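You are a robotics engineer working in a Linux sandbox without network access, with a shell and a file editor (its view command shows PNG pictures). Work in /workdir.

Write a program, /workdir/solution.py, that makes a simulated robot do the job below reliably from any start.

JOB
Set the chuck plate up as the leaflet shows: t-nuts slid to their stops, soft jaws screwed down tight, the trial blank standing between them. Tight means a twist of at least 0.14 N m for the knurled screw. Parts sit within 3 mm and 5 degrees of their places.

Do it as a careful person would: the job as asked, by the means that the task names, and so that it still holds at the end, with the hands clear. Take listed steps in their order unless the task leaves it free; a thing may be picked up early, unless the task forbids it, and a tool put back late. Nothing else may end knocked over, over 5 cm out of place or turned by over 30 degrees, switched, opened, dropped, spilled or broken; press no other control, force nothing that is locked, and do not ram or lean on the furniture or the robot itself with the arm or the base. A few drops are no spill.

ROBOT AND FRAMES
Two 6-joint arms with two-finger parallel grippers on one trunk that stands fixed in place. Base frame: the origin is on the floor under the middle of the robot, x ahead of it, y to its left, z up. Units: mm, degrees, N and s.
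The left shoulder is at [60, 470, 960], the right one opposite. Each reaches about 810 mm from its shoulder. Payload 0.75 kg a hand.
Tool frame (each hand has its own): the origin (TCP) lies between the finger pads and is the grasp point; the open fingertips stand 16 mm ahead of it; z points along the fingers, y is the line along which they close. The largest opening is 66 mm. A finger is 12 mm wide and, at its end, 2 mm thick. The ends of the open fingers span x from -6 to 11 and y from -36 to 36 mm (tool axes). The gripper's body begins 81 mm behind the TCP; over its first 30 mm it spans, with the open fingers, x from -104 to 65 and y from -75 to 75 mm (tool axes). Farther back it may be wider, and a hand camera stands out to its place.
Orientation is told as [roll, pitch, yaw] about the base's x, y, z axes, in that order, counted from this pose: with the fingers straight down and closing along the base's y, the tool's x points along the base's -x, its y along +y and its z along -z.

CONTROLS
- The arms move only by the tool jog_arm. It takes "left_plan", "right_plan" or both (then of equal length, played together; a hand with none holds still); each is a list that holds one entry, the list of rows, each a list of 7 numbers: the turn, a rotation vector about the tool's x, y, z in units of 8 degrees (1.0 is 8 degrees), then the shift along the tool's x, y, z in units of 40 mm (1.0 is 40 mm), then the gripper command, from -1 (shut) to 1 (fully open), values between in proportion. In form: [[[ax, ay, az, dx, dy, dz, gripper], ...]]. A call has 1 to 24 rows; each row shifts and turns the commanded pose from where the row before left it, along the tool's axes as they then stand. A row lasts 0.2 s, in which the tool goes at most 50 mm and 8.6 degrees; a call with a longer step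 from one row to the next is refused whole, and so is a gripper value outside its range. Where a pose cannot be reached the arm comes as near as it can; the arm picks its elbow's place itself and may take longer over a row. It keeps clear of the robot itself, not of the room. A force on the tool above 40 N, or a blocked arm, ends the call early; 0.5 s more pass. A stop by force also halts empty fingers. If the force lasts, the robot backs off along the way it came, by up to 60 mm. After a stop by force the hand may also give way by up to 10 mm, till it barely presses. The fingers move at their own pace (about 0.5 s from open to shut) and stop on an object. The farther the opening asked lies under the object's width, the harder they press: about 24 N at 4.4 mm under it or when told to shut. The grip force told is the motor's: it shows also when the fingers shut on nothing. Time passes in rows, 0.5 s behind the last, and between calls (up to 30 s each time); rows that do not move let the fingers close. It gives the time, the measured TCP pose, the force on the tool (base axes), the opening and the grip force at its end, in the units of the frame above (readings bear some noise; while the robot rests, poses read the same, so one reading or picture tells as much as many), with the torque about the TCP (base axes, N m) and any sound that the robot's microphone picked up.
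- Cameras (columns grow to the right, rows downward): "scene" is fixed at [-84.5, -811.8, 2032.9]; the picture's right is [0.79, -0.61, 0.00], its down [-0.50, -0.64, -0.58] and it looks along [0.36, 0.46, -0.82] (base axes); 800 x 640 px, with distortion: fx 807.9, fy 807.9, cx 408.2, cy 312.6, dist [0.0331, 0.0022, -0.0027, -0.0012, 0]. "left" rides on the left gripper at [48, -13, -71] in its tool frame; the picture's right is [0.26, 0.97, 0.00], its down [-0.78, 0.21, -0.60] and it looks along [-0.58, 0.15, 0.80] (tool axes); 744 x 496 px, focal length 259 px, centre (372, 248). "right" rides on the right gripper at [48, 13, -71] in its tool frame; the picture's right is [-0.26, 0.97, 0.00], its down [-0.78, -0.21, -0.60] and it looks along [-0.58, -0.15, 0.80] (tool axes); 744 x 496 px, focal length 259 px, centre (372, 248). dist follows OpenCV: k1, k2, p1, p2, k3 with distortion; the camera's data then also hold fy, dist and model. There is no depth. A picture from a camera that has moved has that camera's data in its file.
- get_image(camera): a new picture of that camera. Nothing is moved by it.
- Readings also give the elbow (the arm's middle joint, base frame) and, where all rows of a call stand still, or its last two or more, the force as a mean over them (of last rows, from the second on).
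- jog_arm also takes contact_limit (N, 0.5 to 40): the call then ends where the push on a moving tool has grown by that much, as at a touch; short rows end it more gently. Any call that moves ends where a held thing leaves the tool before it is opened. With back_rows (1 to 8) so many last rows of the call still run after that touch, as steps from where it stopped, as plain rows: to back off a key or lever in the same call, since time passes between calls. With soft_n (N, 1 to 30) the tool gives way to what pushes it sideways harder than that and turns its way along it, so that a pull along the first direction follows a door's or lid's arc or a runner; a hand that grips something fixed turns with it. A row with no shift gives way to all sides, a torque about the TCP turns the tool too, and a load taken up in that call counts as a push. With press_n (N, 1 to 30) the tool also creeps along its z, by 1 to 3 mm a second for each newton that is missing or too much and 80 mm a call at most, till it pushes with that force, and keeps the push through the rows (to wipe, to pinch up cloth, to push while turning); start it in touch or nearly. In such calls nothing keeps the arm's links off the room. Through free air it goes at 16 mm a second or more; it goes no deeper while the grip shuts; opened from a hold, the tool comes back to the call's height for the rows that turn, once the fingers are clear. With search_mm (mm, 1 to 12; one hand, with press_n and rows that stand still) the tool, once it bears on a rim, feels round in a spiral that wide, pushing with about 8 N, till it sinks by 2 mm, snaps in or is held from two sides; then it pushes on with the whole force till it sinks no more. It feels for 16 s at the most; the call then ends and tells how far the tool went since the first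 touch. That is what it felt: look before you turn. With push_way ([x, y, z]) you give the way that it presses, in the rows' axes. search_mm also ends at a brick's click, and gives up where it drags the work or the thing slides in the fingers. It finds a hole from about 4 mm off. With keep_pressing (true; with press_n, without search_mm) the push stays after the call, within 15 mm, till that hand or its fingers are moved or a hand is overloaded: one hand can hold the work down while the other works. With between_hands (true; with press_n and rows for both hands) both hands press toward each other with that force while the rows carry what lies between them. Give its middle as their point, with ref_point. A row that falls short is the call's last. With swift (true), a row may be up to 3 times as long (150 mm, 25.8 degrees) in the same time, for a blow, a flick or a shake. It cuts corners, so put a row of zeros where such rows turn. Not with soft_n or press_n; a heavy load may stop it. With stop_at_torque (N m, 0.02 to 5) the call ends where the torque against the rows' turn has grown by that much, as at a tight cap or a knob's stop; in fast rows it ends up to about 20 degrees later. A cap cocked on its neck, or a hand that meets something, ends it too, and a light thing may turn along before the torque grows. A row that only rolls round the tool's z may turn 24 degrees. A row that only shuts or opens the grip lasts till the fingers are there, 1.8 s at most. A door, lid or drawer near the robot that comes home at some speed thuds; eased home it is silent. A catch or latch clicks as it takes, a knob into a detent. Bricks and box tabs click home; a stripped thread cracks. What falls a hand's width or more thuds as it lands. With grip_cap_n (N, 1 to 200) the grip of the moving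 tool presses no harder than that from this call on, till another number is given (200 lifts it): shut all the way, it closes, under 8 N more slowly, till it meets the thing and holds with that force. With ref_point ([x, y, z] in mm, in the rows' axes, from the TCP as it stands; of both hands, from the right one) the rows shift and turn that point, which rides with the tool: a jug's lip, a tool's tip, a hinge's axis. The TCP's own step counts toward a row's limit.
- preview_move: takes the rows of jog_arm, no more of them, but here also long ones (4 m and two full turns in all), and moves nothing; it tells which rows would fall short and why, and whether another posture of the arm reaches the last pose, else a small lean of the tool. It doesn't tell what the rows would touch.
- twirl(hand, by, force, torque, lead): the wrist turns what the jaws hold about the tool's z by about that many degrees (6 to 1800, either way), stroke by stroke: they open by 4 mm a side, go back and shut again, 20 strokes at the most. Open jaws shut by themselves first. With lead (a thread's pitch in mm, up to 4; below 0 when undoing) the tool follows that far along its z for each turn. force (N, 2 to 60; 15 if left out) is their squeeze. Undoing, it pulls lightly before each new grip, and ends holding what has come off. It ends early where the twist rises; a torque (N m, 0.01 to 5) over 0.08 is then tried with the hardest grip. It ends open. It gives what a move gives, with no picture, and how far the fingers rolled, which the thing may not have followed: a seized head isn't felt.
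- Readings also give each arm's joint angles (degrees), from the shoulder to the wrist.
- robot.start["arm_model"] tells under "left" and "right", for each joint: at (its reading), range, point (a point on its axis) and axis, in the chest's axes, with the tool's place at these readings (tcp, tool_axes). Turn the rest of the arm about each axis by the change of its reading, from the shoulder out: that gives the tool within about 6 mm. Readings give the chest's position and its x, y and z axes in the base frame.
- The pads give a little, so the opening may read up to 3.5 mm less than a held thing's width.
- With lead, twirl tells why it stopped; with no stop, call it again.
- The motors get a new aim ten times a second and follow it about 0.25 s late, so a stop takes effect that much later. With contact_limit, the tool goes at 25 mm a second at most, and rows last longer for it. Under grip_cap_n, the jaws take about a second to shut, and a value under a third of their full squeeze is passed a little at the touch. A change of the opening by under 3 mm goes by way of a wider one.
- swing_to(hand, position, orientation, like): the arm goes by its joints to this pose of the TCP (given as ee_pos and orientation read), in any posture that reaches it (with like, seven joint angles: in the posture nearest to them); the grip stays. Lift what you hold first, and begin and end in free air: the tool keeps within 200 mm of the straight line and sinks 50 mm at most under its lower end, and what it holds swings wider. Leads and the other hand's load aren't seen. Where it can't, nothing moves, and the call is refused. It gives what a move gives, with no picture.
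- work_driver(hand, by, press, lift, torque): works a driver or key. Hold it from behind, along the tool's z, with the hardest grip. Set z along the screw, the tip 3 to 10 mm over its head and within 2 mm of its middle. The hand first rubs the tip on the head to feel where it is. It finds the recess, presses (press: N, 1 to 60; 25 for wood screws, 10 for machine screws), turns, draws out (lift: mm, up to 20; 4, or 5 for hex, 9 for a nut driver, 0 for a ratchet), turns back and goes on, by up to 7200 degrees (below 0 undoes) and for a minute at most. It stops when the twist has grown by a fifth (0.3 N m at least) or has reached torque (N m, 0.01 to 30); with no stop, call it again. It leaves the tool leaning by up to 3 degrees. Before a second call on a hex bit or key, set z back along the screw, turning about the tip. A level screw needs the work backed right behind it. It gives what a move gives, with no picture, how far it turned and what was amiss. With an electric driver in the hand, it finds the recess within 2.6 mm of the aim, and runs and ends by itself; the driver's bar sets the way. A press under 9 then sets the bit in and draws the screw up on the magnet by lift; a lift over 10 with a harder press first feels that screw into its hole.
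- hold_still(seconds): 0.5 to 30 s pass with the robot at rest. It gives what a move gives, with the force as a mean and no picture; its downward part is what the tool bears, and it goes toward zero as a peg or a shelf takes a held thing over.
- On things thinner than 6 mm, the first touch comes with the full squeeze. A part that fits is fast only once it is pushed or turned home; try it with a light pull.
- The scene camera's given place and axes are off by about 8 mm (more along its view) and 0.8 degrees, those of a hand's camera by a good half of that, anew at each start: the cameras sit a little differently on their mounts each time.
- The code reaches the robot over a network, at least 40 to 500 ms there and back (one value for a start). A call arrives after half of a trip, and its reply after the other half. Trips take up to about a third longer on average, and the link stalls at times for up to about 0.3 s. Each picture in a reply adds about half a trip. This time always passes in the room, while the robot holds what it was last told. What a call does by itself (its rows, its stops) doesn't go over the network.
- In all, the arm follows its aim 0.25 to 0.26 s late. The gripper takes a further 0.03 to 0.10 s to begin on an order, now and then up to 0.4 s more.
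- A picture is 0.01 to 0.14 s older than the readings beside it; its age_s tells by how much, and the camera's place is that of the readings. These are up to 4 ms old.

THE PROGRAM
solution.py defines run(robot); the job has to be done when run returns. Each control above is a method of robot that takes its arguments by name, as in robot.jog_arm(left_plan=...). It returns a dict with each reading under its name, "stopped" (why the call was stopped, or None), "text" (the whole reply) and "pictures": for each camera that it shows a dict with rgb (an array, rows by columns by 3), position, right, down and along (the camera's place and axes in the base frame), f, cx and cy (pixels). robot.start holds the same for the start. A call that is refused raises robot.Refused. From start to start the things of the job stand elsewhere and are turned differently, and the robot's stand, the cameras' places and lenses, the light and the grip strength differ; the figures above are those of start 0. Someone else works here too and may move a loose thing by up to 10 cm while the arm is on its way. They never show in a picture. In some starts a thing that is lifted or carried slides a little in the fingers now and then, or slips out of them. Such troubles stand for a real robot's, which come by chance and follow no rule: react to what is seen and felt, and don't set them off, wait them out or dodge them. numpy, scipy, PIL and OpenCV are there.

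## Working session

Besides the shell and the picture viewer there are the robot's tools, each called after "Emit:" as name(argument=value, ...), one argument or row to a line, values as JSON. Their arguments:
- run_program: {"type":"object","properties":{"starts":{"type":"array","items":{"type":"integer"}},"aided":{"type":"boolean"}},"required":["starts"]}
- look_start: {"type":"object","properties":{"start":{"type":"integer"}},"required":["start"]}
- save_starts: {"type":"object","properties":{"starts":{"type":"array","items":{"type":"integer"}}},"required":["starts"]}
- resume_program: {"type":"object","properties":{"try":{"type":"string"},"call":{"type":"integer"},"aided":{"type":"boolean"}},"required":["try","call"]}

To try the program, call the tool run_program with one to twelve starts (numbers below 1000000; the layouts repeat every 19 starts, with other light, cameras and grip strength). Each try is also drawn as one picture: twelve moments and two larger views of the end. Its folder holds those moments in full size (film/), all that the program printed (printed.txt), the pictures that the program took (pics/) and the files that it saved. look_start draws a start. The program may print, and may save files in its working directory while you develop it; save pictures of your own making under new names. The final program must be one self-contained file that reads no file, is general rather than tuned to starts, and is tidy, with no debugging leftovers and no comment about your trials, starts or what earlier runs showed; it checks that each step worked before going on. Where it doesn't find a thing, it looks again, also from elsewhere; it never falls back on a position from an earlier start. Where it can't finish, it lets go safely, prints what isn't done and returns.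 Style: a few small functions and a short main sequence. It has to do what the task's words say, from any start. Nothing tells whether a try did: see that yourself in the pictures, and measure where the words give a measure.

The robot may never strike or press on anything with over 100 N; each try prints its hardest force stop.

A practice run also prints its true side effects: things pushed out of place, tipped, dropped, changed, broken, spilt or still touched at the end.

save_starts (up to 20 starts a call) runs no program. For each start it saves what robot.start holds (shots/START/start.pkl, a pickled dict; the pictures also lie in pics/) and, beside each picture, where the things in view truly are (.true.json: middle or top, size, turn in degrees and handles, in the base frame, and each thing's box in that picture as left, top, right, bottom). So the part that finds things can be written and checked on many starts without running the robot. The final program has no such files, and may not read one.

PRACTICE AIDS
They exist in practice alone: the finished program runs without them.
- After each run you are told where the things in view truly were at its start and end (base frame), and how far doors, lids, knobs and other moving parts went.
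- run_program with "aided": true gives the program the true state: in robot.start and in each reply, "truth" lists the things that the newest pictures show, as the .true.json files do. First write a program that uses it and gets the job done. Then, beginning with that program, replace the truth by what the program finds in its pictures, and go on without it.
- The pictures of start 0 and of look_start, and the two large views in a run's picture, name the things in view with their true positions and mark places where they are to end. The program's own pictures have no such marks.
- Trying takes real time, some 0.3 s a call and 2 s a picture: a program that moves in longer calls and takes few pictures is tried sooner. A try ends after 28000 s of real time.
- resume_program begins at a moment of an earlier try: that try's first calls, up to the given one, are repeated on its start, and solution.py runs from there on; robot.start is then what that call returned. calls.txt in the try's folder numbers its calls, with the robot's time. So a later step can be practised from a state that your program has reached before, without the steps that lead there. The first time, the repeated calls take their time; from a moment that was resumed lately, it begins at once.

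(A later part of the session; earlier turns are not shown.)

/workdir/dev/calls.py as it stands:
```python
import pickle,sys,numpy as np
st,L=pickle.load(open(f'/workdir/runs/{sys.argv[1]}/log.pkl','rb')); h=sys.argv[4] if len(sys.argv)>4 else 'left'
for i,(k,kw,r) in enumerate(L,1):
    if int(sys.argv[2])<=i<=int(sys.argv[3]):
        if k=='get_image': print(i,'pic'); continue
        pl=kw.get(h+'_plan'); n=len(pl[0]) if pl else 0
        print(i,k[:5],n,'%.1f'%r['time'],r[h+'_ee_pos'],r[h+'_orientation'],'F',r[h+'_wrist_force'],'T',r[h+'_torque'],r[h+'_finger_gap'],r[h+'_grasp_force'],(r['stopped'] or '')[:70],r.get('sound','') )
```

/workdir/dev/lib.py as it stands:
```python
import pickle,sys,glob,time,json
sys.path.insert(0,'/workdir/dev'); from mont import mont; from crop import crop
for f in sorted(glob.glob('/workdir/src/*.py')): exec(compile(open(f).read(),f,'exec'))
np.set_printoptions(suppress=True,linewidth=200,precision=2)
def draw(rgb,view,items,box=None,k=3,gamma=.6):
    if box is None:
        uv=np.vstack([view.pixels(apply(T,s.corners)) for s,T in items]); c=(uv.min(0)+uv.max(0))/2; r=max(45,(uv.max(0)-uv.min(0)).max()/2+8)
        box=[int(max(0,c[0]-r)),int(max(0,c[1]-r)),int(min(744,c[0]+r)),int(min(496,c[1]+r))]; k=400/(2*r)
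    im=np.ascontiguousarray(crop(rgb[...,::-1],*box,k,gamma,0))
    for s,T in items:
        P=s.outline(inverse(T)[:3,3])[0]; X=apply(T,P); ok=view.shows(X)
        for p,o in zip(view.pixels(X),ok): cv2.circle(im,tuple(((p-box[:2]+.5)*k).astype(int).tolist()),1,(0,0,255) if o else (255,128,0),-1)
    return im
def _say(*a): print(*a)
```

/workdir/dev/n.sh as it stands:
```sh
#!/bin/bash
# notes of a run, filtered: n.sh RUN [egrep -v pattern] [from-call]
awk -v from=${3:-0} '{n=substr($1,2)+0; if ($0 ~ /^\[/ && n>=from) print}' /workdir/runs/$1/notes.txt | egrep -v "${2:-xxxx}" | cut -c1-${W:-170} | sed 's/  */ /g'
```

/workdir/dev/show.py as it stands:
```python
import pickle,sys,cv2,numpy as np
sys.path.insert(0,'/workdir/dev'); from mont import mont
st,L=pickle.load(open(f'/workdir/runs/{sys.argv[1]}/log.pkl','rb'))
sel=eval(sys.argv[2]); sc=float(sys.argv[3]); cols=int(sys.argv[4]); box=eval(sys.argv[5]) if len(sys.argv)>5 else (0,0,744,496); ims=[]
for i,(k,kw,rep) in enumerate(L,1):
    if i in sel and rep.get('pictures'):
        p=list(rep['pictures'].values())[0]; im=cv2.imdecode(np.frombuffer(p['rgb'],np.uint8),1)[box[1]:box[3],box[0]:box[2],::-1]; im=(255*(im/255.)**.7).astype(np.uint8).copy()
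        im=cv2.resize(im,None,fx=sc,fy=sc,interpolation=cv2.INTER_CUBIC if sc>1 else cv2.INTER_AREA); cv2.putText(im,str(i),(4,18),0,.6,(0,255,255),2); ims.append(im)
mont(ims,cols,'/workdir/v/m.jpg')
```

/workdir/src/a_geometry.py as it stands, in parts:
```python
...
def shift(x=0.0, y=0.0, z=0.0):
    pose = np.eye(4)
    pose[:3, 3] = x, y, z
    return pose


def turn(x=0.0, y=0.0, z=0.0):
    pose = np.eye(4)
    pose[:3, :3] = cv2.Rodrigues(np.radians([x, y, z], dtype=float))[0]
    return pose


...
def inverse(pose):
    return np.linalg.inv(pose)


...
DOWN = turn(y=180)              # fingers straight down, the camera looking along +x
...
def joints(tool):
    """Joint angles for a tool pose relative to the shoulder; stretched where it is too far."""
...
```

```bash
cd /workdir/dev; W=200 ./n.sh 018_start0 'hold|pull |track|found' 60 | head -40; echo; W=150 ./n.sh 018_start22 'hold|track|found|at grip|gripped|gap' 330 | head -120
```

```text
[60 113s] gripped [-1.49 0.4 0.22 0.06 0.1 -0.01]
[63 117s] spot [400. 272. 740.] 88 52 0
[65 121s] down [ 1.15 -0.22 -0.09]
[68 126s] PLAN [(1, 17, array([481., 52.])), (2, 0, array([427., 118.]))] []
[71 131s] plate [-0.94 0.23 0.02] tries 1 from [-40. -40. 0.] [560.03 21.53] -60.0 [([555.0, 20.0], 180.0)]
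[77 140s] rail gap 16.7 [-0.08 -0.07 2.06 -0.1 0.09 -0.27] lean 15.344215476603111
[95 169s] plate [ 2.03 -0.69 0.55] tries 1 from [-40. 0. 0.] [525.03 43.62] -37.9 [([520.0, 43.0], -158.0)]
[95 169s] PLAN [(2, 0, array([495., 77.])), (1, 0, array([442., 116.])), (2, 0, array([432., 127.]))] []
[97 175s] plate [ 1.31 -0.37 -0.11] tries 1 from [40. 40. 0.] [525.84 42.53] -38.0 [([520.0, 43.0], -158.0)]
[104 185s] rail gap 13.6 [ 0.35 1.29 0.45 0.09 0.13 -0.05] lean 0.003984483088516041
[122 211s] plate [ 1.94 0.74 -0.54] tries 1 from [ 0. 40. 0.] [497.37 73.08] -56.8 [([492.0, 74.0], -177.0)]
[122 211s] PLAN [(1, 17, array([418., 104.]))] []
[124 217s] plate [-0.53 0.66 -0.09] tries 1 from [-40. -40. 0.] [497.63 73.89] -56.9 [([492.0, 74.0], -177.0)]
[129 224s] rail gap 13.6 [ 0.58 -0.79 -0.18 0.11 0.1 -0.02] lean 0.0
[159 270s] plate [ 5.02 -3.44 1.27] tries 1 from [-40. 0. 0.] [426.7 110.3] -17.0 [([421.0, 111.0], -137.0)]
[159 270s] PLAN [] [('t-nut', array([400., 272.]))]
[173 289s] at grip [ 0.52 -0.06 0.47 0.06 0.04 0.06]
[174 290s] gap 17.7
[175 290s] gripped [-1.14 -1.39 -0.09 0.03 0.14 0.14]
[178 294s] spot [400. 272. 740.] 88 55 0
[180 298s] down [ 1.83 0.01 -0.5 ]
[183 304s] PLAN [] [('t-nut', array([400., 272.]))]
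[192 314s] at grip [-0.06 0.57 0.13 -0.08 -0.03 -0.07]
[193 316s] gap 17.7
[194 316s] gripped [-1.4 0.08 -0.01 -0.04 0.15 0.01]
[197 320s] spot [400. 272. 740.] 88 53 0
[199 324s] down [ 2.11 -0.82 -0.08]
[202 328s] PLAN [] [('t-nut', array([400., 272.]))]
[210 338s] at grip [ 0.17 -0.79 -0.61 -0.19 -0.03 0.03]
[211 339s] gap 17.7
[212 339s] gripped [-1.83 -0.51 0.03 -0.01 0.15 -0.03]
[215 343s] spot [400. 272. 740.] 88 51 0
[217 347s] down [ 1.16 -0.45 -0.37]
[220 352s] PLAN [] [('t-nut', array([400., 272.]))]
[230 364s] at grip [-0.85 -0.01 -0.3 -0.09 -0.04 0.04]
[231 366s] gap 17.7
[232 366s] gripped [-1.53 0.14 0.03 -0. 0.15 0.02]
[235 370s] spot [400. 272. 740.] 88 52 0
[237 374s] down [ 0.56 -1.34 -0.52]
[240 378s] PLAN [] [('t-nut', array([400., 272.]))]

[346 578s] wring [0.03, -0.01, 0.02, 0.04, 0.03, 0.0, -0.01, 0.04, 0.08, 0.03, 0.09, 0.05, 0.04, 0.07] [-1.56 0.29 -0.61] [([510.0, 141.0, 813.0], -1
[366 604s] wring [0.04, -0.01, 0.0, 0.03, -0.02, -0.01, 0.06, 0.03, 0.02, 0.02, 0.0, 0.04, 0.05, 0.04] [ 0.96 0.46 -0.79] [([511.0, 141.0, 812.0], 12
[372 618s] stroke q5 155 0.04 17.3 [0.13 0.8 ] None
[379 635s] stroke q5 156 0.0 17.3 [-1.19 1.31] None
[385 651s] stroke q5 156 0.02 17.3 [-0.78 1.18] None
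[392 665s] stroke q5 -63 -0.09 17.3 [0.21 0.97] stopped in row 9 (left hand): the torque grew by the amount asked; the commanded pose is now the measu
[394 669s] nudge 0.914989103895366 [12. -6.5 -6.7]
[416 696s] wring [0.05, 0.03, 0.06, 0.08, 0.04, 0.01, 0.08, 0.18, 0.14, 0.27, 0.18, 0.24, 0.16] [-0.24 -0.83 -0.38] [([510.0, 141.0, 807.0], -118.0)]
[427 710s] wring [0.21, 0.15, 0.17, 0.18, 0.13, 0.22] [ 0.33 -0.09 0.5 ] [([510.0, 141.0, 807.0], -120.0)]
[427 710s] TIGHT True
[431 715s] INSPECT screw [ 0.19 0.18 0.2 -0.17 0.07 -0.03] 0.97
[449 744s] plate [-0.15 -0.22 0.08] tries 1 from [ 40. -80. 20.] [444.22 155.75] -17.5 [([447.0, 160.0], -17.0)]
[451 747s] jaw [-0.43 1.58 -0.04 -0.03 -0.01 0.36] 0.9595361085896942
[452 749s] lined up [ 0.45 -0.72 -0.08]
[453 751s] feed 4.3 of 3.6 (26.0) F 0.0 [-0.69 0.02 0. ] [0.5 0.4 0.7]
[454 752s] feed 7.8 of 7.8 (26.0) F 0.0 [0.14 0.8 0. ] [ 0.7 -0.5 0.4]
[455 754s] feed 10.7 of 11.3 (26.0) F 0.0 [0.05 0.54 0. ] [ 0.4 -0.1 0.2]
[456 755s] feed 17.9 of 18.7 (26.0) F 0.0 [0.07 0.55 0. ] [1.7 0.4 0.8]
[457 757s] feed 25.1 of 25.9 (26.0) F 0.0 [-0.07 0.95 0. ] [ 2.5 -0.9 1.1]
[457 757s] FIT screw 1 True
[464 772s] stroke q5 156 0.03 17.3 [-0.48 3.12] None
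[470 787s] stroke q5 154 0.01 17.3 [1.09 2.97] None
[477 803s] stroke q5 156 0.0 17.3 [1.35 1.94] None
[484 819s] stroke q5 155 0.0 17.3 [0.11 2.36] None
[490 834s] stroke q5 64 -0.18 17.3 [1.13 4. ] stopped in row 18 (left hand): the torque grew by the amount asked; the commanded pose is now the measu
[492 838s] nudge 2.43812479017161 [-5.8 8.1 -1.7]
[493 839s] nudge 0.20298216343276204 [-6.1 9. -1.3]
[514 865s] wring [0.04, 0.02, 0.02, 0.01, 0.04, 0.01, 0.13, 0.14, 0.2, 0.2, 0.18, 0.23, 0.14, 0.22] [-1. -0.48 0.82] [([432.0, 224.0, 807.0], -134.
[525 880s] wring [0.2, 0.14, 0.27, 0.16, 0.19, 0.19] [ 0.7 -1.68 0. ] [([432.0, 224.0, 807.0], -135.0)]
[525 880s] TIGHT True
[529 886s] INSPECT screw [ 0.22 0.02 -0.18 0.07 -0.01 -0.01] 0.96
[544 911s] plate [-0.13 -0.22 -0.1 ] tries 1 from [80. 0. 20.] [444.04 155.58] -17.6 [([447.0, 160.0], -17.0)]
[546 914s] jaw [-0.27 -0.86 -0.05 -0. -0. -0.08] 0.8543588384778759
[549 918s] lined up [-0.1 -0.21 -0.11]
[550 920s] feed 3.7 of 3.6 (26.0) F 0.0 [-0.07 -0.27 0. ] [ 1. -1. 0.4]
[551 921s] feed 6.1 of 7.2 (26.0) F 0.0 [ 0.2 -0.2 0. ] [ 1.5 -0.2 2.6]
[552 922s] feed 9.9 of 9.6 (26.0) F 0.0 [0.27 0.21 0. ] [ 0. -0.5 0.5]
[553 924s] feed 19.0 of 17.9 (26.0) F 0.0 [-0.09 0.44 0. ] [0.8 0.3 1.6]
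[554 926s] feed 26.9 of 27.0 (26.0) F 0.0 [ 0.83 -0.24 0. ] [ 1.9 -0.2 3.2]
[554 926s] FIT screw 2 True
[561 941s] stroke q5 154 0.03 17.3 [-0.36 0.53] None
[567 956s] stroke q5 156 -0.03 17.3 [0.14 0.19] None
[574 973s] stroke q5 156 0.03 17.3 [-0.56 0.87] None
[580 987s] stroke q5 156 0.03 17.3 [0.15 1.29] None
[586 1002s] stroke q5 63 -0.1 17.3 [-0.13 -0.79] stopped in row 18 (left hand): the torque grew by the amount asked; the commanded pose is now the mea
[588 1006s] nudge 1.4020291798095532 [-2.9 -4.2 0.4]
[609 1031s] wring [0.03, 0.05, 0.06, 0.04, 0.05, 0.04, 0.06, 0.22, 0.21, 0.14, 0.21, 0.19, 0.15] [ 0.31 -1.13 0.8 ] [([399.0, 115.0, 807.0], -140.0)]
[623 1049s] wring [0.13, 0.25, 0.14, 0.16, 0.26, 0.13, 0.22, 0.14, 0.21] [ 0.22 1.14 -0.86] [([399.0, 115.0, 807.0], -142.0)]
[623 1049s] TIGHT True
[627 1055s] INSPECT screw [ 0.39 0.33 0.05 -0.03 0.02 -0.03] 0.99
[642 1081s] STOP the left arm: stopped in row 5 (left hand): the arm was blocked; the commanded pose is now the measured one
[646 1088s] plate [-1.61 0.88 -0.07] tries 1 from [ 0. 40. 19.] [442.76 156.9 ] -17.7 [([447.0, 160.0], -17.0)]
[649 1094s] lined up [0.13 0.75 0.62]
[650 1096s] feed 2.9 of 2.9 (38.0) F 0.0 [ 0.75 -0.04 0. ] [-0.1 0.4 -2.4]
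[651 1097s] feed 6.1 of 6.4 (38.0) F 0.0 [-0.12 0.33 0. ] [ 0.7 0.4 -3. ]
[652 1099s] feed 8.4 of 9.6 (38.0) F 0.0 [ 1.13 -0.21 0. ] [ 0.7 1.1 -0.3]
[653 1100s] feed 11.5 of 11.9 (38.0) F 0.0 [0.92 0.08 0. ] [ 0.8 -0.1 -2.2]
[654 1102s] feed 19.3 of 19.5 (38.0) F 0.0 [0.69 0.24 0. ] [ 2.1 -0.4 -2.7]
[655 1104s] feed 27.0 of 27.3 (38.0) F 0.0 [0.67 0.52 0. ] [-0.2 -0.1 -2.1]
[656 1105s] feed 33.3 of 35.0 (38.0) F 0.0 [0.53 0.75 0. ] [ 0.1 -0.3 -2.5]
[657 1107s] feed 38.3 of 40.0 (38.0) F 0.0 [0.94 0.51 0. ] [-0.5 0.9 0.9]
[657 1107s] FIT blank 0 True
[661 1112s] INSPECT blank [ 0.17 -0.72 0.91 -0.82 -0.98 -0.04] 0.77
```

View /workdir/runs/018_start22/film.png

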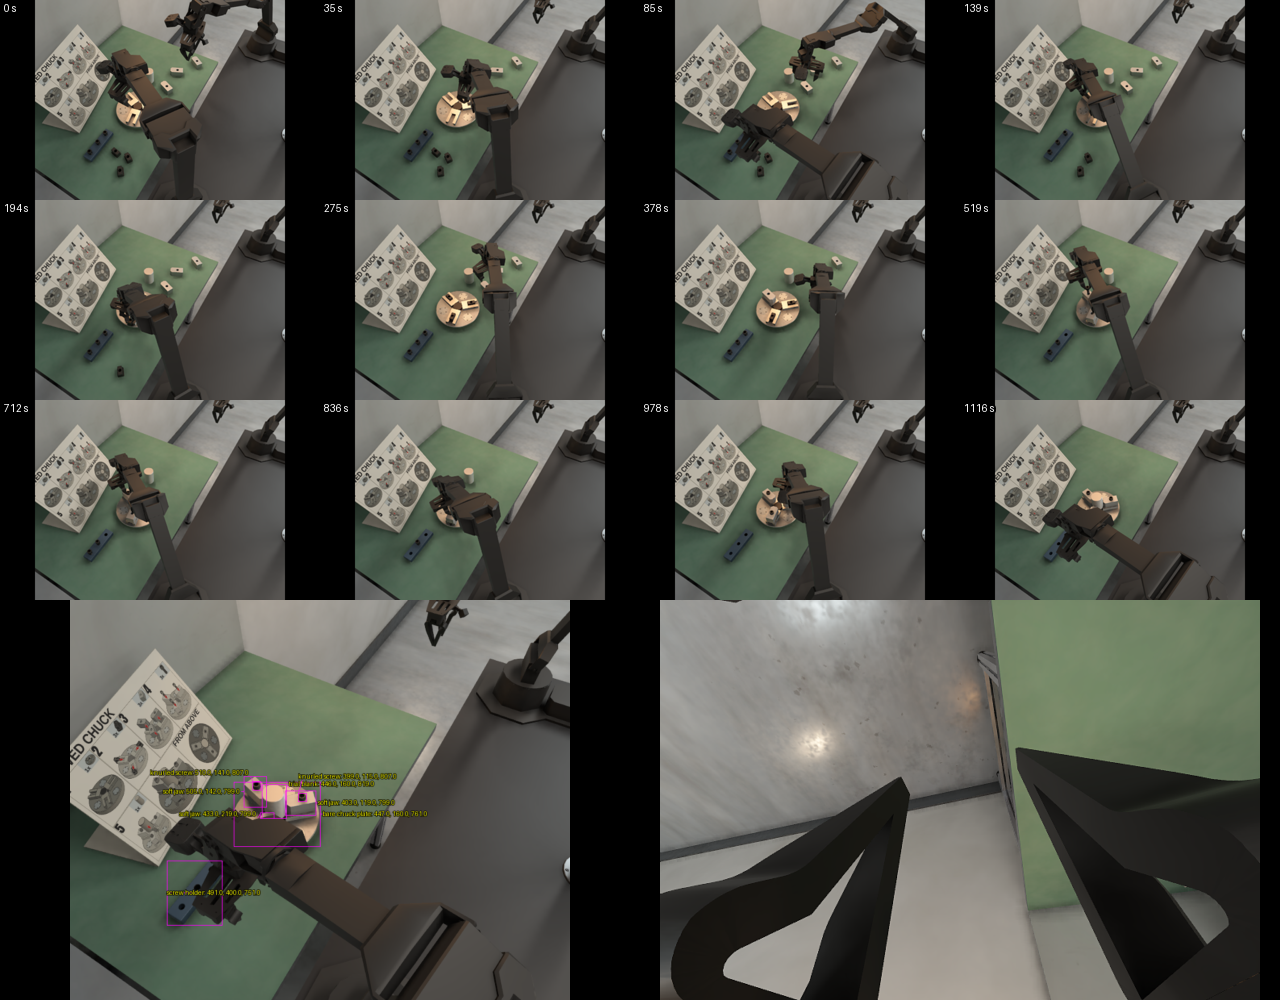

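```bash
cd /workdir/dev; W=230 ./n.sh 018_start4 'hold|track|found|at grip|gripped|gap' 395 | head -60; python3 calls.py 018_start4 484 502; echo; W=230 ./n.sh 018_start8 'hold|track|found|at grip|gripped|gap' 395 | head -40;  python3 calls.py 018_start8 418 440; python3 calls.py 018_start22 636 646
```

```text
[400 559s] plate [-0.58 -0.85 -0. ] tries 1 from [40. 0. 29.] [416.03 96.43] -73.7 [([414.0, 101.0], -73.0)]
[403 563s] lined up [0.55 0.54 0.94]
[404 565s] feed 3.2 of 2.6 (16.0) F 0.0 [-0.45 0.61 0. ] [-3.1 2.2 -1.1]
[405 566s] feed 9.1 of 6.7 (16.0) F 0.0 [-0.16 1.06 0. ] [-1.2 1.9 -1.8]
[406 567s] feed 15.5 of 17.1 (16.0) F 0.0 [-0.3 0.69 0. ] [-2.7 4.5 3.2]
[407 568s] nudge 2.7512017800456956 [-7.6 3. -0.5]
[408 570s] nudge 0.21528418053135268 [-8.9 2.1 -1.9]
[408 570s] FIT soft jaw 2 True
[412 574s] INSPECT soft jaw [-1.09 0.18 0.5 0.14 0.33 0.46] 0.70
[426 596s] plate [0.17 2.66 0.11] tries 1 from [-40. 40. 8.] [418.63 97.01] -73.6 [([414.0, 101.0], -73.0)]
[428 599s] jaw [-0.68 -0.35 -0.09 -0.02 0.02 0.16] 0.8383107092769546
[432 603s] lined up [ 0.13 0.2 -2.07]
[433 604s] feed 2.2 of 5.6 (26.0) F 0.0 [ 1.49 -0.75 0. ] [ 3.6 -4.7 -0.8]
[434 605s] feed 6.5 of 5.7 (26.0) F 2.0 [0.79 0.29 0. ] [ 4.8 -4.6 0.7]
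[435 606s] feed 15.6 of 10.0 (26.0) F 2.0 [-1.1 1.3 0. ] [-2.9 3. 0.1]
[436 608s] feed 26.7 of 23.6 (26.0) F 2.0 [0.09 0.46 0. ] [ 2.7 -2.5 8.8]
[436 608s] FIT screw 0 True
[446 625s] stroke q5 120 -0.05 16.9 [-2.07 0.01] stopped in row 22 (left hand): the torque grew by the amount asked; the commanded pose is now the measured one
[448 629s] nudge 0.02445815483504565 [ 6.6 -11.2 -9.9]
[470 650s] wring [0.02, 0.05, 0.02, 0.03, 0.01, 0.02, 0.03, 0.02, 0.03, 0.02, 0.01, 0.07, 0.02, 0.04] [-2.38 -0.85 -0.22] [([433.0, 37.0, 813.0], -123.0)]
[488 670s] wring [0.01, -0.01, 0.02, 0.02, 0.05, 0.05, 0.01, 0.01, -0.01, -0.01, 0.05, 0.06, 0.03] [-1.76 -2.43 -1.07] [([434.0, 35.0, 812.0], 107.0)]
[495 682s] stroke q5 155 0.05 16.9 [-1.12 0.14] None
484 jog_a 2 666.5 [435.9, 36.1, 834.3] [0.6, 1.6, -80.5] F [0.0, -1.7, 3.7] T [0.07, 0.13, -0.01] 17.2 28.9  
485 jog_a 2 667.5 [435.6, 36.1, 834.3] [0.2, 1.7, -90.6] F [-3.1, 1.4, -0.2] T [-0.02, 0.14, 0.05] 17.2 29.4  
486 jog_a 2 668.5 [435.6, 36.0, 834.1] [0.0, 1.7, -100.5] F [0.7, -2.1, 7.4] T [0.04, 0.23, 0.06] 17.2 28.9  
487 jog_a 2 669.5 [435.2, 36.1, 833.9] [-0.4, 1.8, -110.4] F [-0.7, -0.1, 0.6] T [0.0, 0.15, 0.03] 17.2 28.9  
488 pic
489 jog_a 2 670.6 [436.9, 37.0, 834.0] [-0.4, 1.8, -110.9] F [-2.5, 1.9, 0.1] T [0.01, 0.01, 0.0] 35.1 0.1  
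490 jog_a 10 673.2 [438.3, 38.3, 832.1] [-0.9, -1.7, 105.1] F [0.8, -0.3, 0.8] T [0.08, 0.03, 0.02] 35.1 0.1  
491 jog_a 2 674.1 [435.3, 38.6, 838.3] [-1.2, -1.6, 105.3] F [4.0, -5.1, -0.1] T [-0.01, 0.05, 0.02] 35.1 0.0  
492 jog_a 2 675.1 [434.8, 40.1, 834.5] [-1.0, -2.0, 105.3] F [-1.4, 1.2, 1.0] T [0.0, 0.02, 0.05] 35.1 0.0  
493 jog_a 2 676.3 [435.0, 40.1, 833.5] [-0.7, -1.8, 105.3] F [1.8, -2.3, 5.8] T [0.1, 0.05, -0.02] 16.9 28.9  
494 jog_a 2 677.2 [435.4, 39.8, 833.4] [-0.7, -1.6, 105.3] F [0.0, 0.0, 10.6] T [0.11, 0.07, 0.02] 16.9 29.0  
495 jog_a 23 682.4 [434.1, 39.3, 832.2] [-1.5, -0.8, 155.9] F [-2.8, 1.2, 7.0] T [0.09, -0.01, 0.05] 16.9 29.6  
496 jog_a 2 684.4 [432.4, 37.9, 832.2] [-1.4, -0.8, 155.7] F [1.5, -1.6, 0.3] T [0.05, 0.03, -0.04] 35.1 0.1  
497 jog_a 14 687.8 [458.5, 63.1, 830.0] [-1.0, -2.5, 107.1] F [2.3, 6.1, 3.4] T [0.07, 0.0, -0.03] 34.3 0.0  
498 jog_a 4 689.1 [431.6, 38.4, 838.4] [-0.8, -1.8, 106.8] F [-0.5, -0.7, -1.9] T [-0.06, -0.02, -0.05] 35.1 0.2  
499 jog_a 2 690.1 [437.6, 39.9, 837.6] [-1.3, -1.2, 107.2] F [0.5, 0.2, 0.9] T [0.03, 0.08, -0.03] 35.1 0.1  
500 jog_a 2 691.1 [436.2, 41.8, 836.2] [-1.0, -2.0, 107.2] F [-3.8, 3.6, -0.3] T [-0.1, -0.06, 0.0] 35.1 0.1  
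501 jog_a 2 692.0 [434.5, 42.2, 832.3] [-0.8, -2.4, 107.2] F [-2.6, 4.0, 1.3] T [-0.07, -0.03, -0.02] 35.1 0.0  
502 jog_a 2 693.2 [434.5, 41.6, 832.4] [-0.9, -2.4, 107.2] F [0.9, -0.5, 3.1] T [0.05, 0.03, -0.02] 0.0 22.6  

[396 615s] INSPECT soft jaw [-0.3 -0.3 -0.14 -0.11 0.22 -0.18] 0.79
[417 646s] plate [ 1.2 -0.08 0.09] tries 1 from [-40. 0. 8.] [450.73 149.52] -53.9 [([454.0, 154.0], -173.0)]
[419 649s] jaw [-0.46 -0.2 -0.01 -0.01 0.01 0.15] 0.7678661390095671
[420 650s] lined up [ 0.09 0.44 -0.08]
[421 652s] feed 3.1 of 3.6 (26.0) F 0.0 [1.36 0.19 0. ] [ 1. -0.3 0.5]
[422 653s] feed 6.3 of 6.6 (26.0) F 0.0 [-0.09 0.74 0. ] [-2.5 2.5 -0.9]
[423 654s] feed 8.6 of 9.8 (26.0) F 0.0 [-0.03 -0.06 0. ] [ 1.3 -2.4 -1. ]
[424 656s] feed 13.4 of 12.1 (26.0) F 0.0 [0.04 0.29 0. ] [-1.3 0.7 0.7]
[425 657s] feed 21.1 of 21.4 (26.0) F 0.0 [ 0.47 -0.2 0. ] [ 0.8 -0.9 1.1]
[426 659s] feed 26.6 of 28.0 (26.0) F 0.0 [0.58 0.29 0. ] [-1.7 1.7 2.6]
[426 659s] FIT screw 0 True
[433 673s] stroke q5 155 0.03 17.1 [0.11 0.78] None
418 jog_a 6 649.0 [493.0, 99.6, 874.2] [1.3, 0.1, -34.8] F [-3.8, 2.1, -0.4] T [-0.06, -0.06, 0.01] 17.1 28.2  
419 pic
420 jog_a 2 650.5 [493.5, 99.0, 865.1] [1.2, -0.4, -34.7] F [4.6, -4.1, -1.0] T [0.03, 0.07, 0.02] 17.1 28.4  
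421 jog_a 3 651.9 [494.4, 98.8, 862.1] [1.4, -0.8, -35.0] F [1.0, -0.3, 0.5] T [0.0, 0.07, 0.02] 17.1 28.3  
422 jog_a 3 653.2 [493.5, 99.0, 858.9] [1.4, 0.0, -35.0] F [-2.5, 2.5, -0.9] T [0.0, -0.03, -0.03] 17.1 27.9  
423 jog_a 3 654.5 [493.4, 98.4, 856.6] [1.3, -0.3, -35.0] F [1.3, -2.4, -1.0] T [0.04, 0.01, 0.0] 17.1 28.2  
424 jog_a 3 655.9 [493.4, 98.8, 851.8] [1.3, -0.4, -34.9] F [-1.3, 0.7, 0.7] T [-0.01, 0.0, 0.04] 17.1 28.5  
425 jog_a 4 657.4 [493.7, 98.4, 844.1] [1.3, -0.6, -35.0] F [0.8, -0.9, 1.1] T [0.06, 0.07, -0.01] 17.1 28.1  
426 jog_a 4 659.0 [493.8, 98.9, 838.6] [1.3, -0.6, -34.9] F [-1.7, 1.7, 2.6] T [0.03, 0.08, 0.02] 17.1 27.8  
427 jog_a 2 660.1 [494.0, 98.7, 838.5] [1.4, -0.5, -34.9] F [-4.8, 4.2, 2.4] T [-0.03, 0.06, -0.02] 17.1 28.1  
428 jog_a 2 661.4 [494.0, 98.8, 837.6] [1.3, -0.6, -34.9] F [1.1, -1.2, 1.2] T [0.08, 0.07, 0.03] 35.3 0.1  
429 jog_a 7 663.7 [493.1, 98.4, 835.1] [-1.4, -0.3, 113.4] F [-0.6, 1.4, -0.2] T [-0.07, 0.0, 0.0] 35.3 0.0  
430 jog_a 2 664.8 [493.9, 99.5, 834.4] [-1.6, 0.3, 113.5] F [3.5, -4.8, -0.6] T [0.04, 0.05, 0.03] 35.3 0.0  
431 jog_a 2 666.1 [493.5, 100.0, 834.3] [-1.6, 0.4, 113.4] F [4.9, -4.0, -1.0] T [0.04, 0.04, 0.02] 17.1 27.8  
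432 jog_a 2 667.5 [493.6, 99.9, 834.1] [-1.7, 0.6, 113.4] F [-2.2, 1.5, 4.1] T [-0.01, -0.01, -0.05] 17.1 28.0  
433 jog_a 23 672.8 [493.7, 99.3, 832.4] [-0.6, 1.4, 163.6] F [-3.3, 2.3, 2.4] T [-0.01, -0.06, 0.03] 17.1 27.5  
434 jog_a 2 674.1 [493.3, 100.3, 831.1] [-0.9, 1.1, 163.5] F [-3.1, 2.3, 0.7] T [-0.02, -0.01, -0.02] 35.3 0.0  
435 jog_a 14 677.6 [516.8, 130.4, 829.3] [-2.5, -0.4, 115.4] F [6.8, 6.2, 6.9] T [0.03, 0.1, -0.09] 34.1 0.0  
436 jog_a 5 679.4 [489.0, 95.8, 834.2] [-1.5, -0.2, 114.7] F [-3.6, 2.9, 0.3] T [-0.01, -0.12, -0.03] 35.3 0.2  
437 jog_a 2 680.5 [495.2, 99.6, 833.8] [-1.7, 0.3, 115.3] F [1.6, -1.0, 0.6] T [0.05, 0.02, 0.02] 35.3 0.1  
438 jog_a 2 681.7 [493.5, 100.0, 834.3] [-1.3, 0.0, 115.4] F [3.2, -4.0, -1.2] T [0.0, -0.04, 0.01] 35.3 0.0  
439 jog_a 2 683.0 [495.1, 102.7, 835.0] [-1.5, -0.3, 115.8] F [4.0, -3.5, -1.2] T [-0.05, -0.01, 0.02] 0.0 20.1  
636 jog_a 2 1071.8 [503.8, -39.3, 806.0] [0.6, -32.1, -44.3] F [3.1, -2.7, -2.2] T [-0.05, 0.0, -0.03] 65.9 0.1  
637 jog_a 2 1073.0 [504.5, -39.3, 808.6] [0.7, -32.4, -45.0] F [4.5, -3.5, -1.6] T [0.0, 0.0, -0.01] 65.9 0.1  
638 jog_a 2 1074.5 [504.7, -38.2, 808.6] [0.8, -32.2, -44.8] F [2.6, -3.6, -0.3] T [0.11, 0.12, -0.03] 49.4 28.1  
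639 pic
640 jog_a 3 1076.7 [502.4, -35.0, 810.4] [0.7, -30.8, -44.6] F [0.5, -0.9, -2.4] T [-0.04, -0.03, -0.02] 49.4 28.3  
641 jog_a 2 1078.7 [500.1, -31.6, 810.2] [0.6, -29.3, -44.3] F [1.4, -1.6, -6.0] T [-0.07, -0.05, -0.03] 49.4 27.5  
642 jog_a 18 1080.6 [482.4, 11.3, 808.1] [0.5, -24.7, -49.9] F [-3.5, 3.6, -1.6] T [0.13, -0.14, 0.06] 49.4 27.7 stopped in row 5 (left hand): the arm was blocked; the commanded pose  
643 swing 0 1082.1 [481.6, 9.2, 807.9] [0.8, -24.7, -50.4] F [0.2, -0.6, 6.1] T [0.21, -0.08, 0.03] 49.4 28.4  
644 jog_a 6 1084.7 [481.4, 12.6, 857.3] [1.0, -23.9, -50.3] F [1.2, 0.2, -5.5] T [-0.07, -0.03, -0.01] 49.4 28.1  
645 jog_a 15 1088.5 [444.6, 194.9, 902.7] [0.3, -30.8, -62.4] F [3.5, -2.8, -5.2] T [0.1, 0.03, -0.06] 49.4 27.9  
646 pic
```

```bash
cd /workdir/dev; cat > jt.py <<'E'
from lib import *
run,a,b=sys.argv[1],int(sys.argv[2]),int(sys.argv[3]); h=sys.argv[4] if len(sys.argv)>4 else 'left'
sh=shift(60,470 if h=='left' else -470,960)
def pose(p,o):
    t=shift(*p); t[:3,:3]=Rotation.from_euler('xyz',o,degrees=True).as_matrix(); return inverse(sh)@t@DOWN
st,L=pickle.load(open(f'/workdir/runs/{run}/log.pkl','rb')); aim=None
for i,(k,kw,r) in enumerate(L,1):
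    if k=='swing_to' and kw['hand']==h: aim=pose(kw['position'],kw['orientation']); continue
    if k!='jog_arm' or h+'_plan' not in kw or aim is None: continue
    for row in kw[h+'_plan'][0]:
        row=np.array(row); aim=aim@shift(*row[3:6]*40)@turn(*row[:3]*8)
    p=pose(r[h+'_ee_pos'],r[h+'_orientation'])
    if a<=i<=b: print(i,'q',joints(p),'aim-q',joints(aim)-joints(p),'d',(aim-p)[:3,3],r[h+'_wrist_force'],r['text'][:150] if len(sys.argv)>5 else '')
    if r['stopped']: aim=p
E
python3 jt.py 018_start22 633 650 left x; python3 show.py 018_start22 '(634,635,639,646)' 0.8 2
```

```text
633 q [-49.93  55.33  49.91   5.39  42.96  -8.39] aim-q [-0.15 -0.38 -0.14 -0.12 -0.14  0.31] d [-0.4  -2.78  5.66] [0.2, 0.2, 1.1] time: 1067.6
left_ee_pos: [504.6, -38.6, 833.7]
left_orientation: [0.9, -32.1, -44.7]
left_wrist_force: [0.2, 0.2, 1.1]
left_torque: [0.06, -0.01, 0.0
634 q [-49.93  57.83  50.23   5.14  40.51  -8.03] aim-q [-0.17 -0.66  0.3   0.28 -0.76 -0.59] d [ 0.54 -3.01  7.18] [-0.8, 0.6, 1.0] time: 1069.3
left_ee_pos: [503.5, -39.2, 806.5]
left_orientation: [0.8, -31.7, -45.1]
left_wrist_force: [-0.8, 0.6, 1.0]
left_torque: [0.01, 0.04, 0.0
635 q [-49.95  57.85  50.71   5.33  39.81  -8.31] aim-q [-0.16 -2.68  0.    0.21 -0.26 -0.51] d [ 3.57 -6.58 32.24] [4.0, -4.5, -2.0] time: 1070.6
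left_ee_pos: [503.4, -39.0, 804.2]
left_orientation: [0.8, -31.9, -45.0]
left_wrist_force: [4.0, -4.5, -2.0]
left_torque: [-0.06, -0.03, 
636 q [-50.    57.71  50.7    5.67  39.8   -9.2 ] aim-q [-0.11 -2.68  0.   -0.08 -0.27  0.26] d [ 3.45 -6.55 32.21] [3.1, -2.7, -2.2] time: 1071.8
left_ee_pos: [503.8, -39.3, 806.0]
left_orientation: [0.6, -32.1, -44.3]
left_wrist_force: [3.1, -2.7, -2.2]
left_torque: [-0.05, 0.0, -0
637 q [-49.86  57.37  50.97   5.19  39.51  -8.12] aim-q [ 0.14 -2.42 -0.27  0.06 -0.   -0.27] d [ 5.89 -4.1  30.6 ] [4.5, -3.5, -1.6] time: 1073.0
left_ee_pos: [504.5, -39.3, 808.6]
left_orientation: [0.7, -32.4, -45.0]
left_wrist_force: [4.5, -3.5, -1.6]
left_torque: [0.0, 0.0, -0.0
638 q [-49.84  57.33  51.     5.45  39.77  -8.47] aim-q [ 0.13 -2.37 -0.29 -0.2  -0.26  0.07] d [ 5.69 -5.2  30.6 ] [2.6, -3.6, -0.3] time: 1074.5
left_ee_pos: [504.7, -38.2, 808.6]
left_orientation: [0.8, -32.2, -44.8]
left_wrist_force: [2.6, -3.6, -0.3]
left_mean force: [1.71, -2.8
640 q [-49.77  56.99  50.79   5.03  41.69  -8.21] aim-q [ 0.1  -3.72 -1.3   0.05 -0.16 -0.01] d [10.01 -9.86 53.38] [0.5, -0.9, -2.4] time: 1076.7
left_ee_pos: [502.4, -35.0, 810.4]
left_orientation: [0.7, -30.8, -44.6]
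left_wrist_force: [0.5, -0.9, -2.4]
left_torque: [-0.04, -0.03, 
641 q [-49.71  56.9   50.48   4.7   43.57  -8.13] aim-q [ 0.14 -3.8  -1.23  0.14 -0.21  0.08] d [10.6  -9.44 53.61] [1.4, -1.6, -6.0] time: 1078.7
left_ee_pos: [500.1, -31.6, 810.2]
left_orientation: [0.6, -29.3, -44.3]
left_wrist_force: [1.4, -1.6, -6.0]
left_torque: [-0.07, -0.05, 
642 q [-47.15  49.16  64.75  -0.98  41.39   3.23] aim-q [ 18.74 -37.3   43.53 -29.12  -7.18  52.02] d [-32.82 183.98 115.63] [-3.5, 3.6, -1.6] time: 1080.6
left_ee_pos: [482.4, 11.3, 808.1]
left_orientation: [0.5, -24.7, -49.9]
left_wrist_force: [-3.5, 3.6, -1.6]
left_torque: [0.13, -0.14, 0.
644 q [-47.27  45.15  62.22  -0.3   48.71   2.97] aim-q [ 0.1  -3.05 -1.59  0.    0.22 -0.32] d [ 8.14 -7.11 43.49] [1.2, 0.2, -5.5] time: 1084.7
left_ee_pos: [481.4, 12.6, 857.3]
left_orientation: [1.0, -23.9, -50.3]
left_wrist_force: [1.2, 0.2, -5.5]
left_torque: [-0.07, -0.03, -0
645 q [-28.81  14.21 108.48 -29.59  34.39  54.77] aim-q [ 0.4  -2.34 -0.19 -0.5  -0.18  0.48] d [ 4.98  0.38 21.03] [3.5, -2.8, -5.2] time: 1088.5
left_ee_pos: [444.6, 194.9, 902.7]
left_orientation: [0.3, -30.8, -62.4]
left_wrist_force: [3.5, -2.8, -5.2]
left_torque: [0.1, 0.03, -0.
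647 q [-28.74  13.96 108.25 -28.84  35.33  53.65] aim-q [ 0.05 -2.27 -1.32 -0.16  0.15  0.13] d [ 7.62 -4.29 26.68] [0.1, -0.5, -7.1] time: 1091.0
left_ee_pos: [443.5, 196.2, 904.5]
left_orientation: [-0.2, -30.3, -61.9]
left_wrist_force: [0.1, -0.5, -7.1]
left_torque: [-0.02, -0.07,
648 q [-35.35  20.04  97.82 -15.04  41.47  36.39] aim-q [-0.08 -0.55 -0.99 -0.07 -0.3  -0.01] d [ 5.3  -4.54 11.11] [-3.6, 2.1, -4.2] time: 1093.1
left_ee_pos: [445.1, 154.7, 898.4]
left_orientation: [0.7, -23.7, -62.4]
left_wrist_force: [-3.6, 2.1, -4.2]
left_torque: [-0.08, -0.07, 
649 q [-35.19  21.09  98.51 -15.71  39.86  37.43] aim-q [ 0.11 -0.65 -0.1  -0.18 -0.62 -0.06] d [ 3.39 -1.16  7.07] [-0.5, -0.8, -3.0] time: 1094.3
left_ee_pos: [446.0, 155.4, 887.5]
left_orientation: [0.7, -23.7, -62.5]
left_wrist_force: [-0.5, -0.8, -3.0]
left_torque: [0.04, 0.02, 0
650 q [-35.26  21.37  98.91 -15.99  38.85  37.8 ] aim-q [-0.19 -0.67 -0.22 -0.11 -0.23 -0.23] d [ 1.24 -3.02  7.44] [-0.1, 0.4, -2.4] time: 1095.7
left_ee_pos: [446.2, 154.7, 884.0]
left_orientation: [0.9, -24.0, -62.6]
left_wrist_force: [-0.1, 0.4, -2.4]
left_torque: [0.03, 0.02, -0
```

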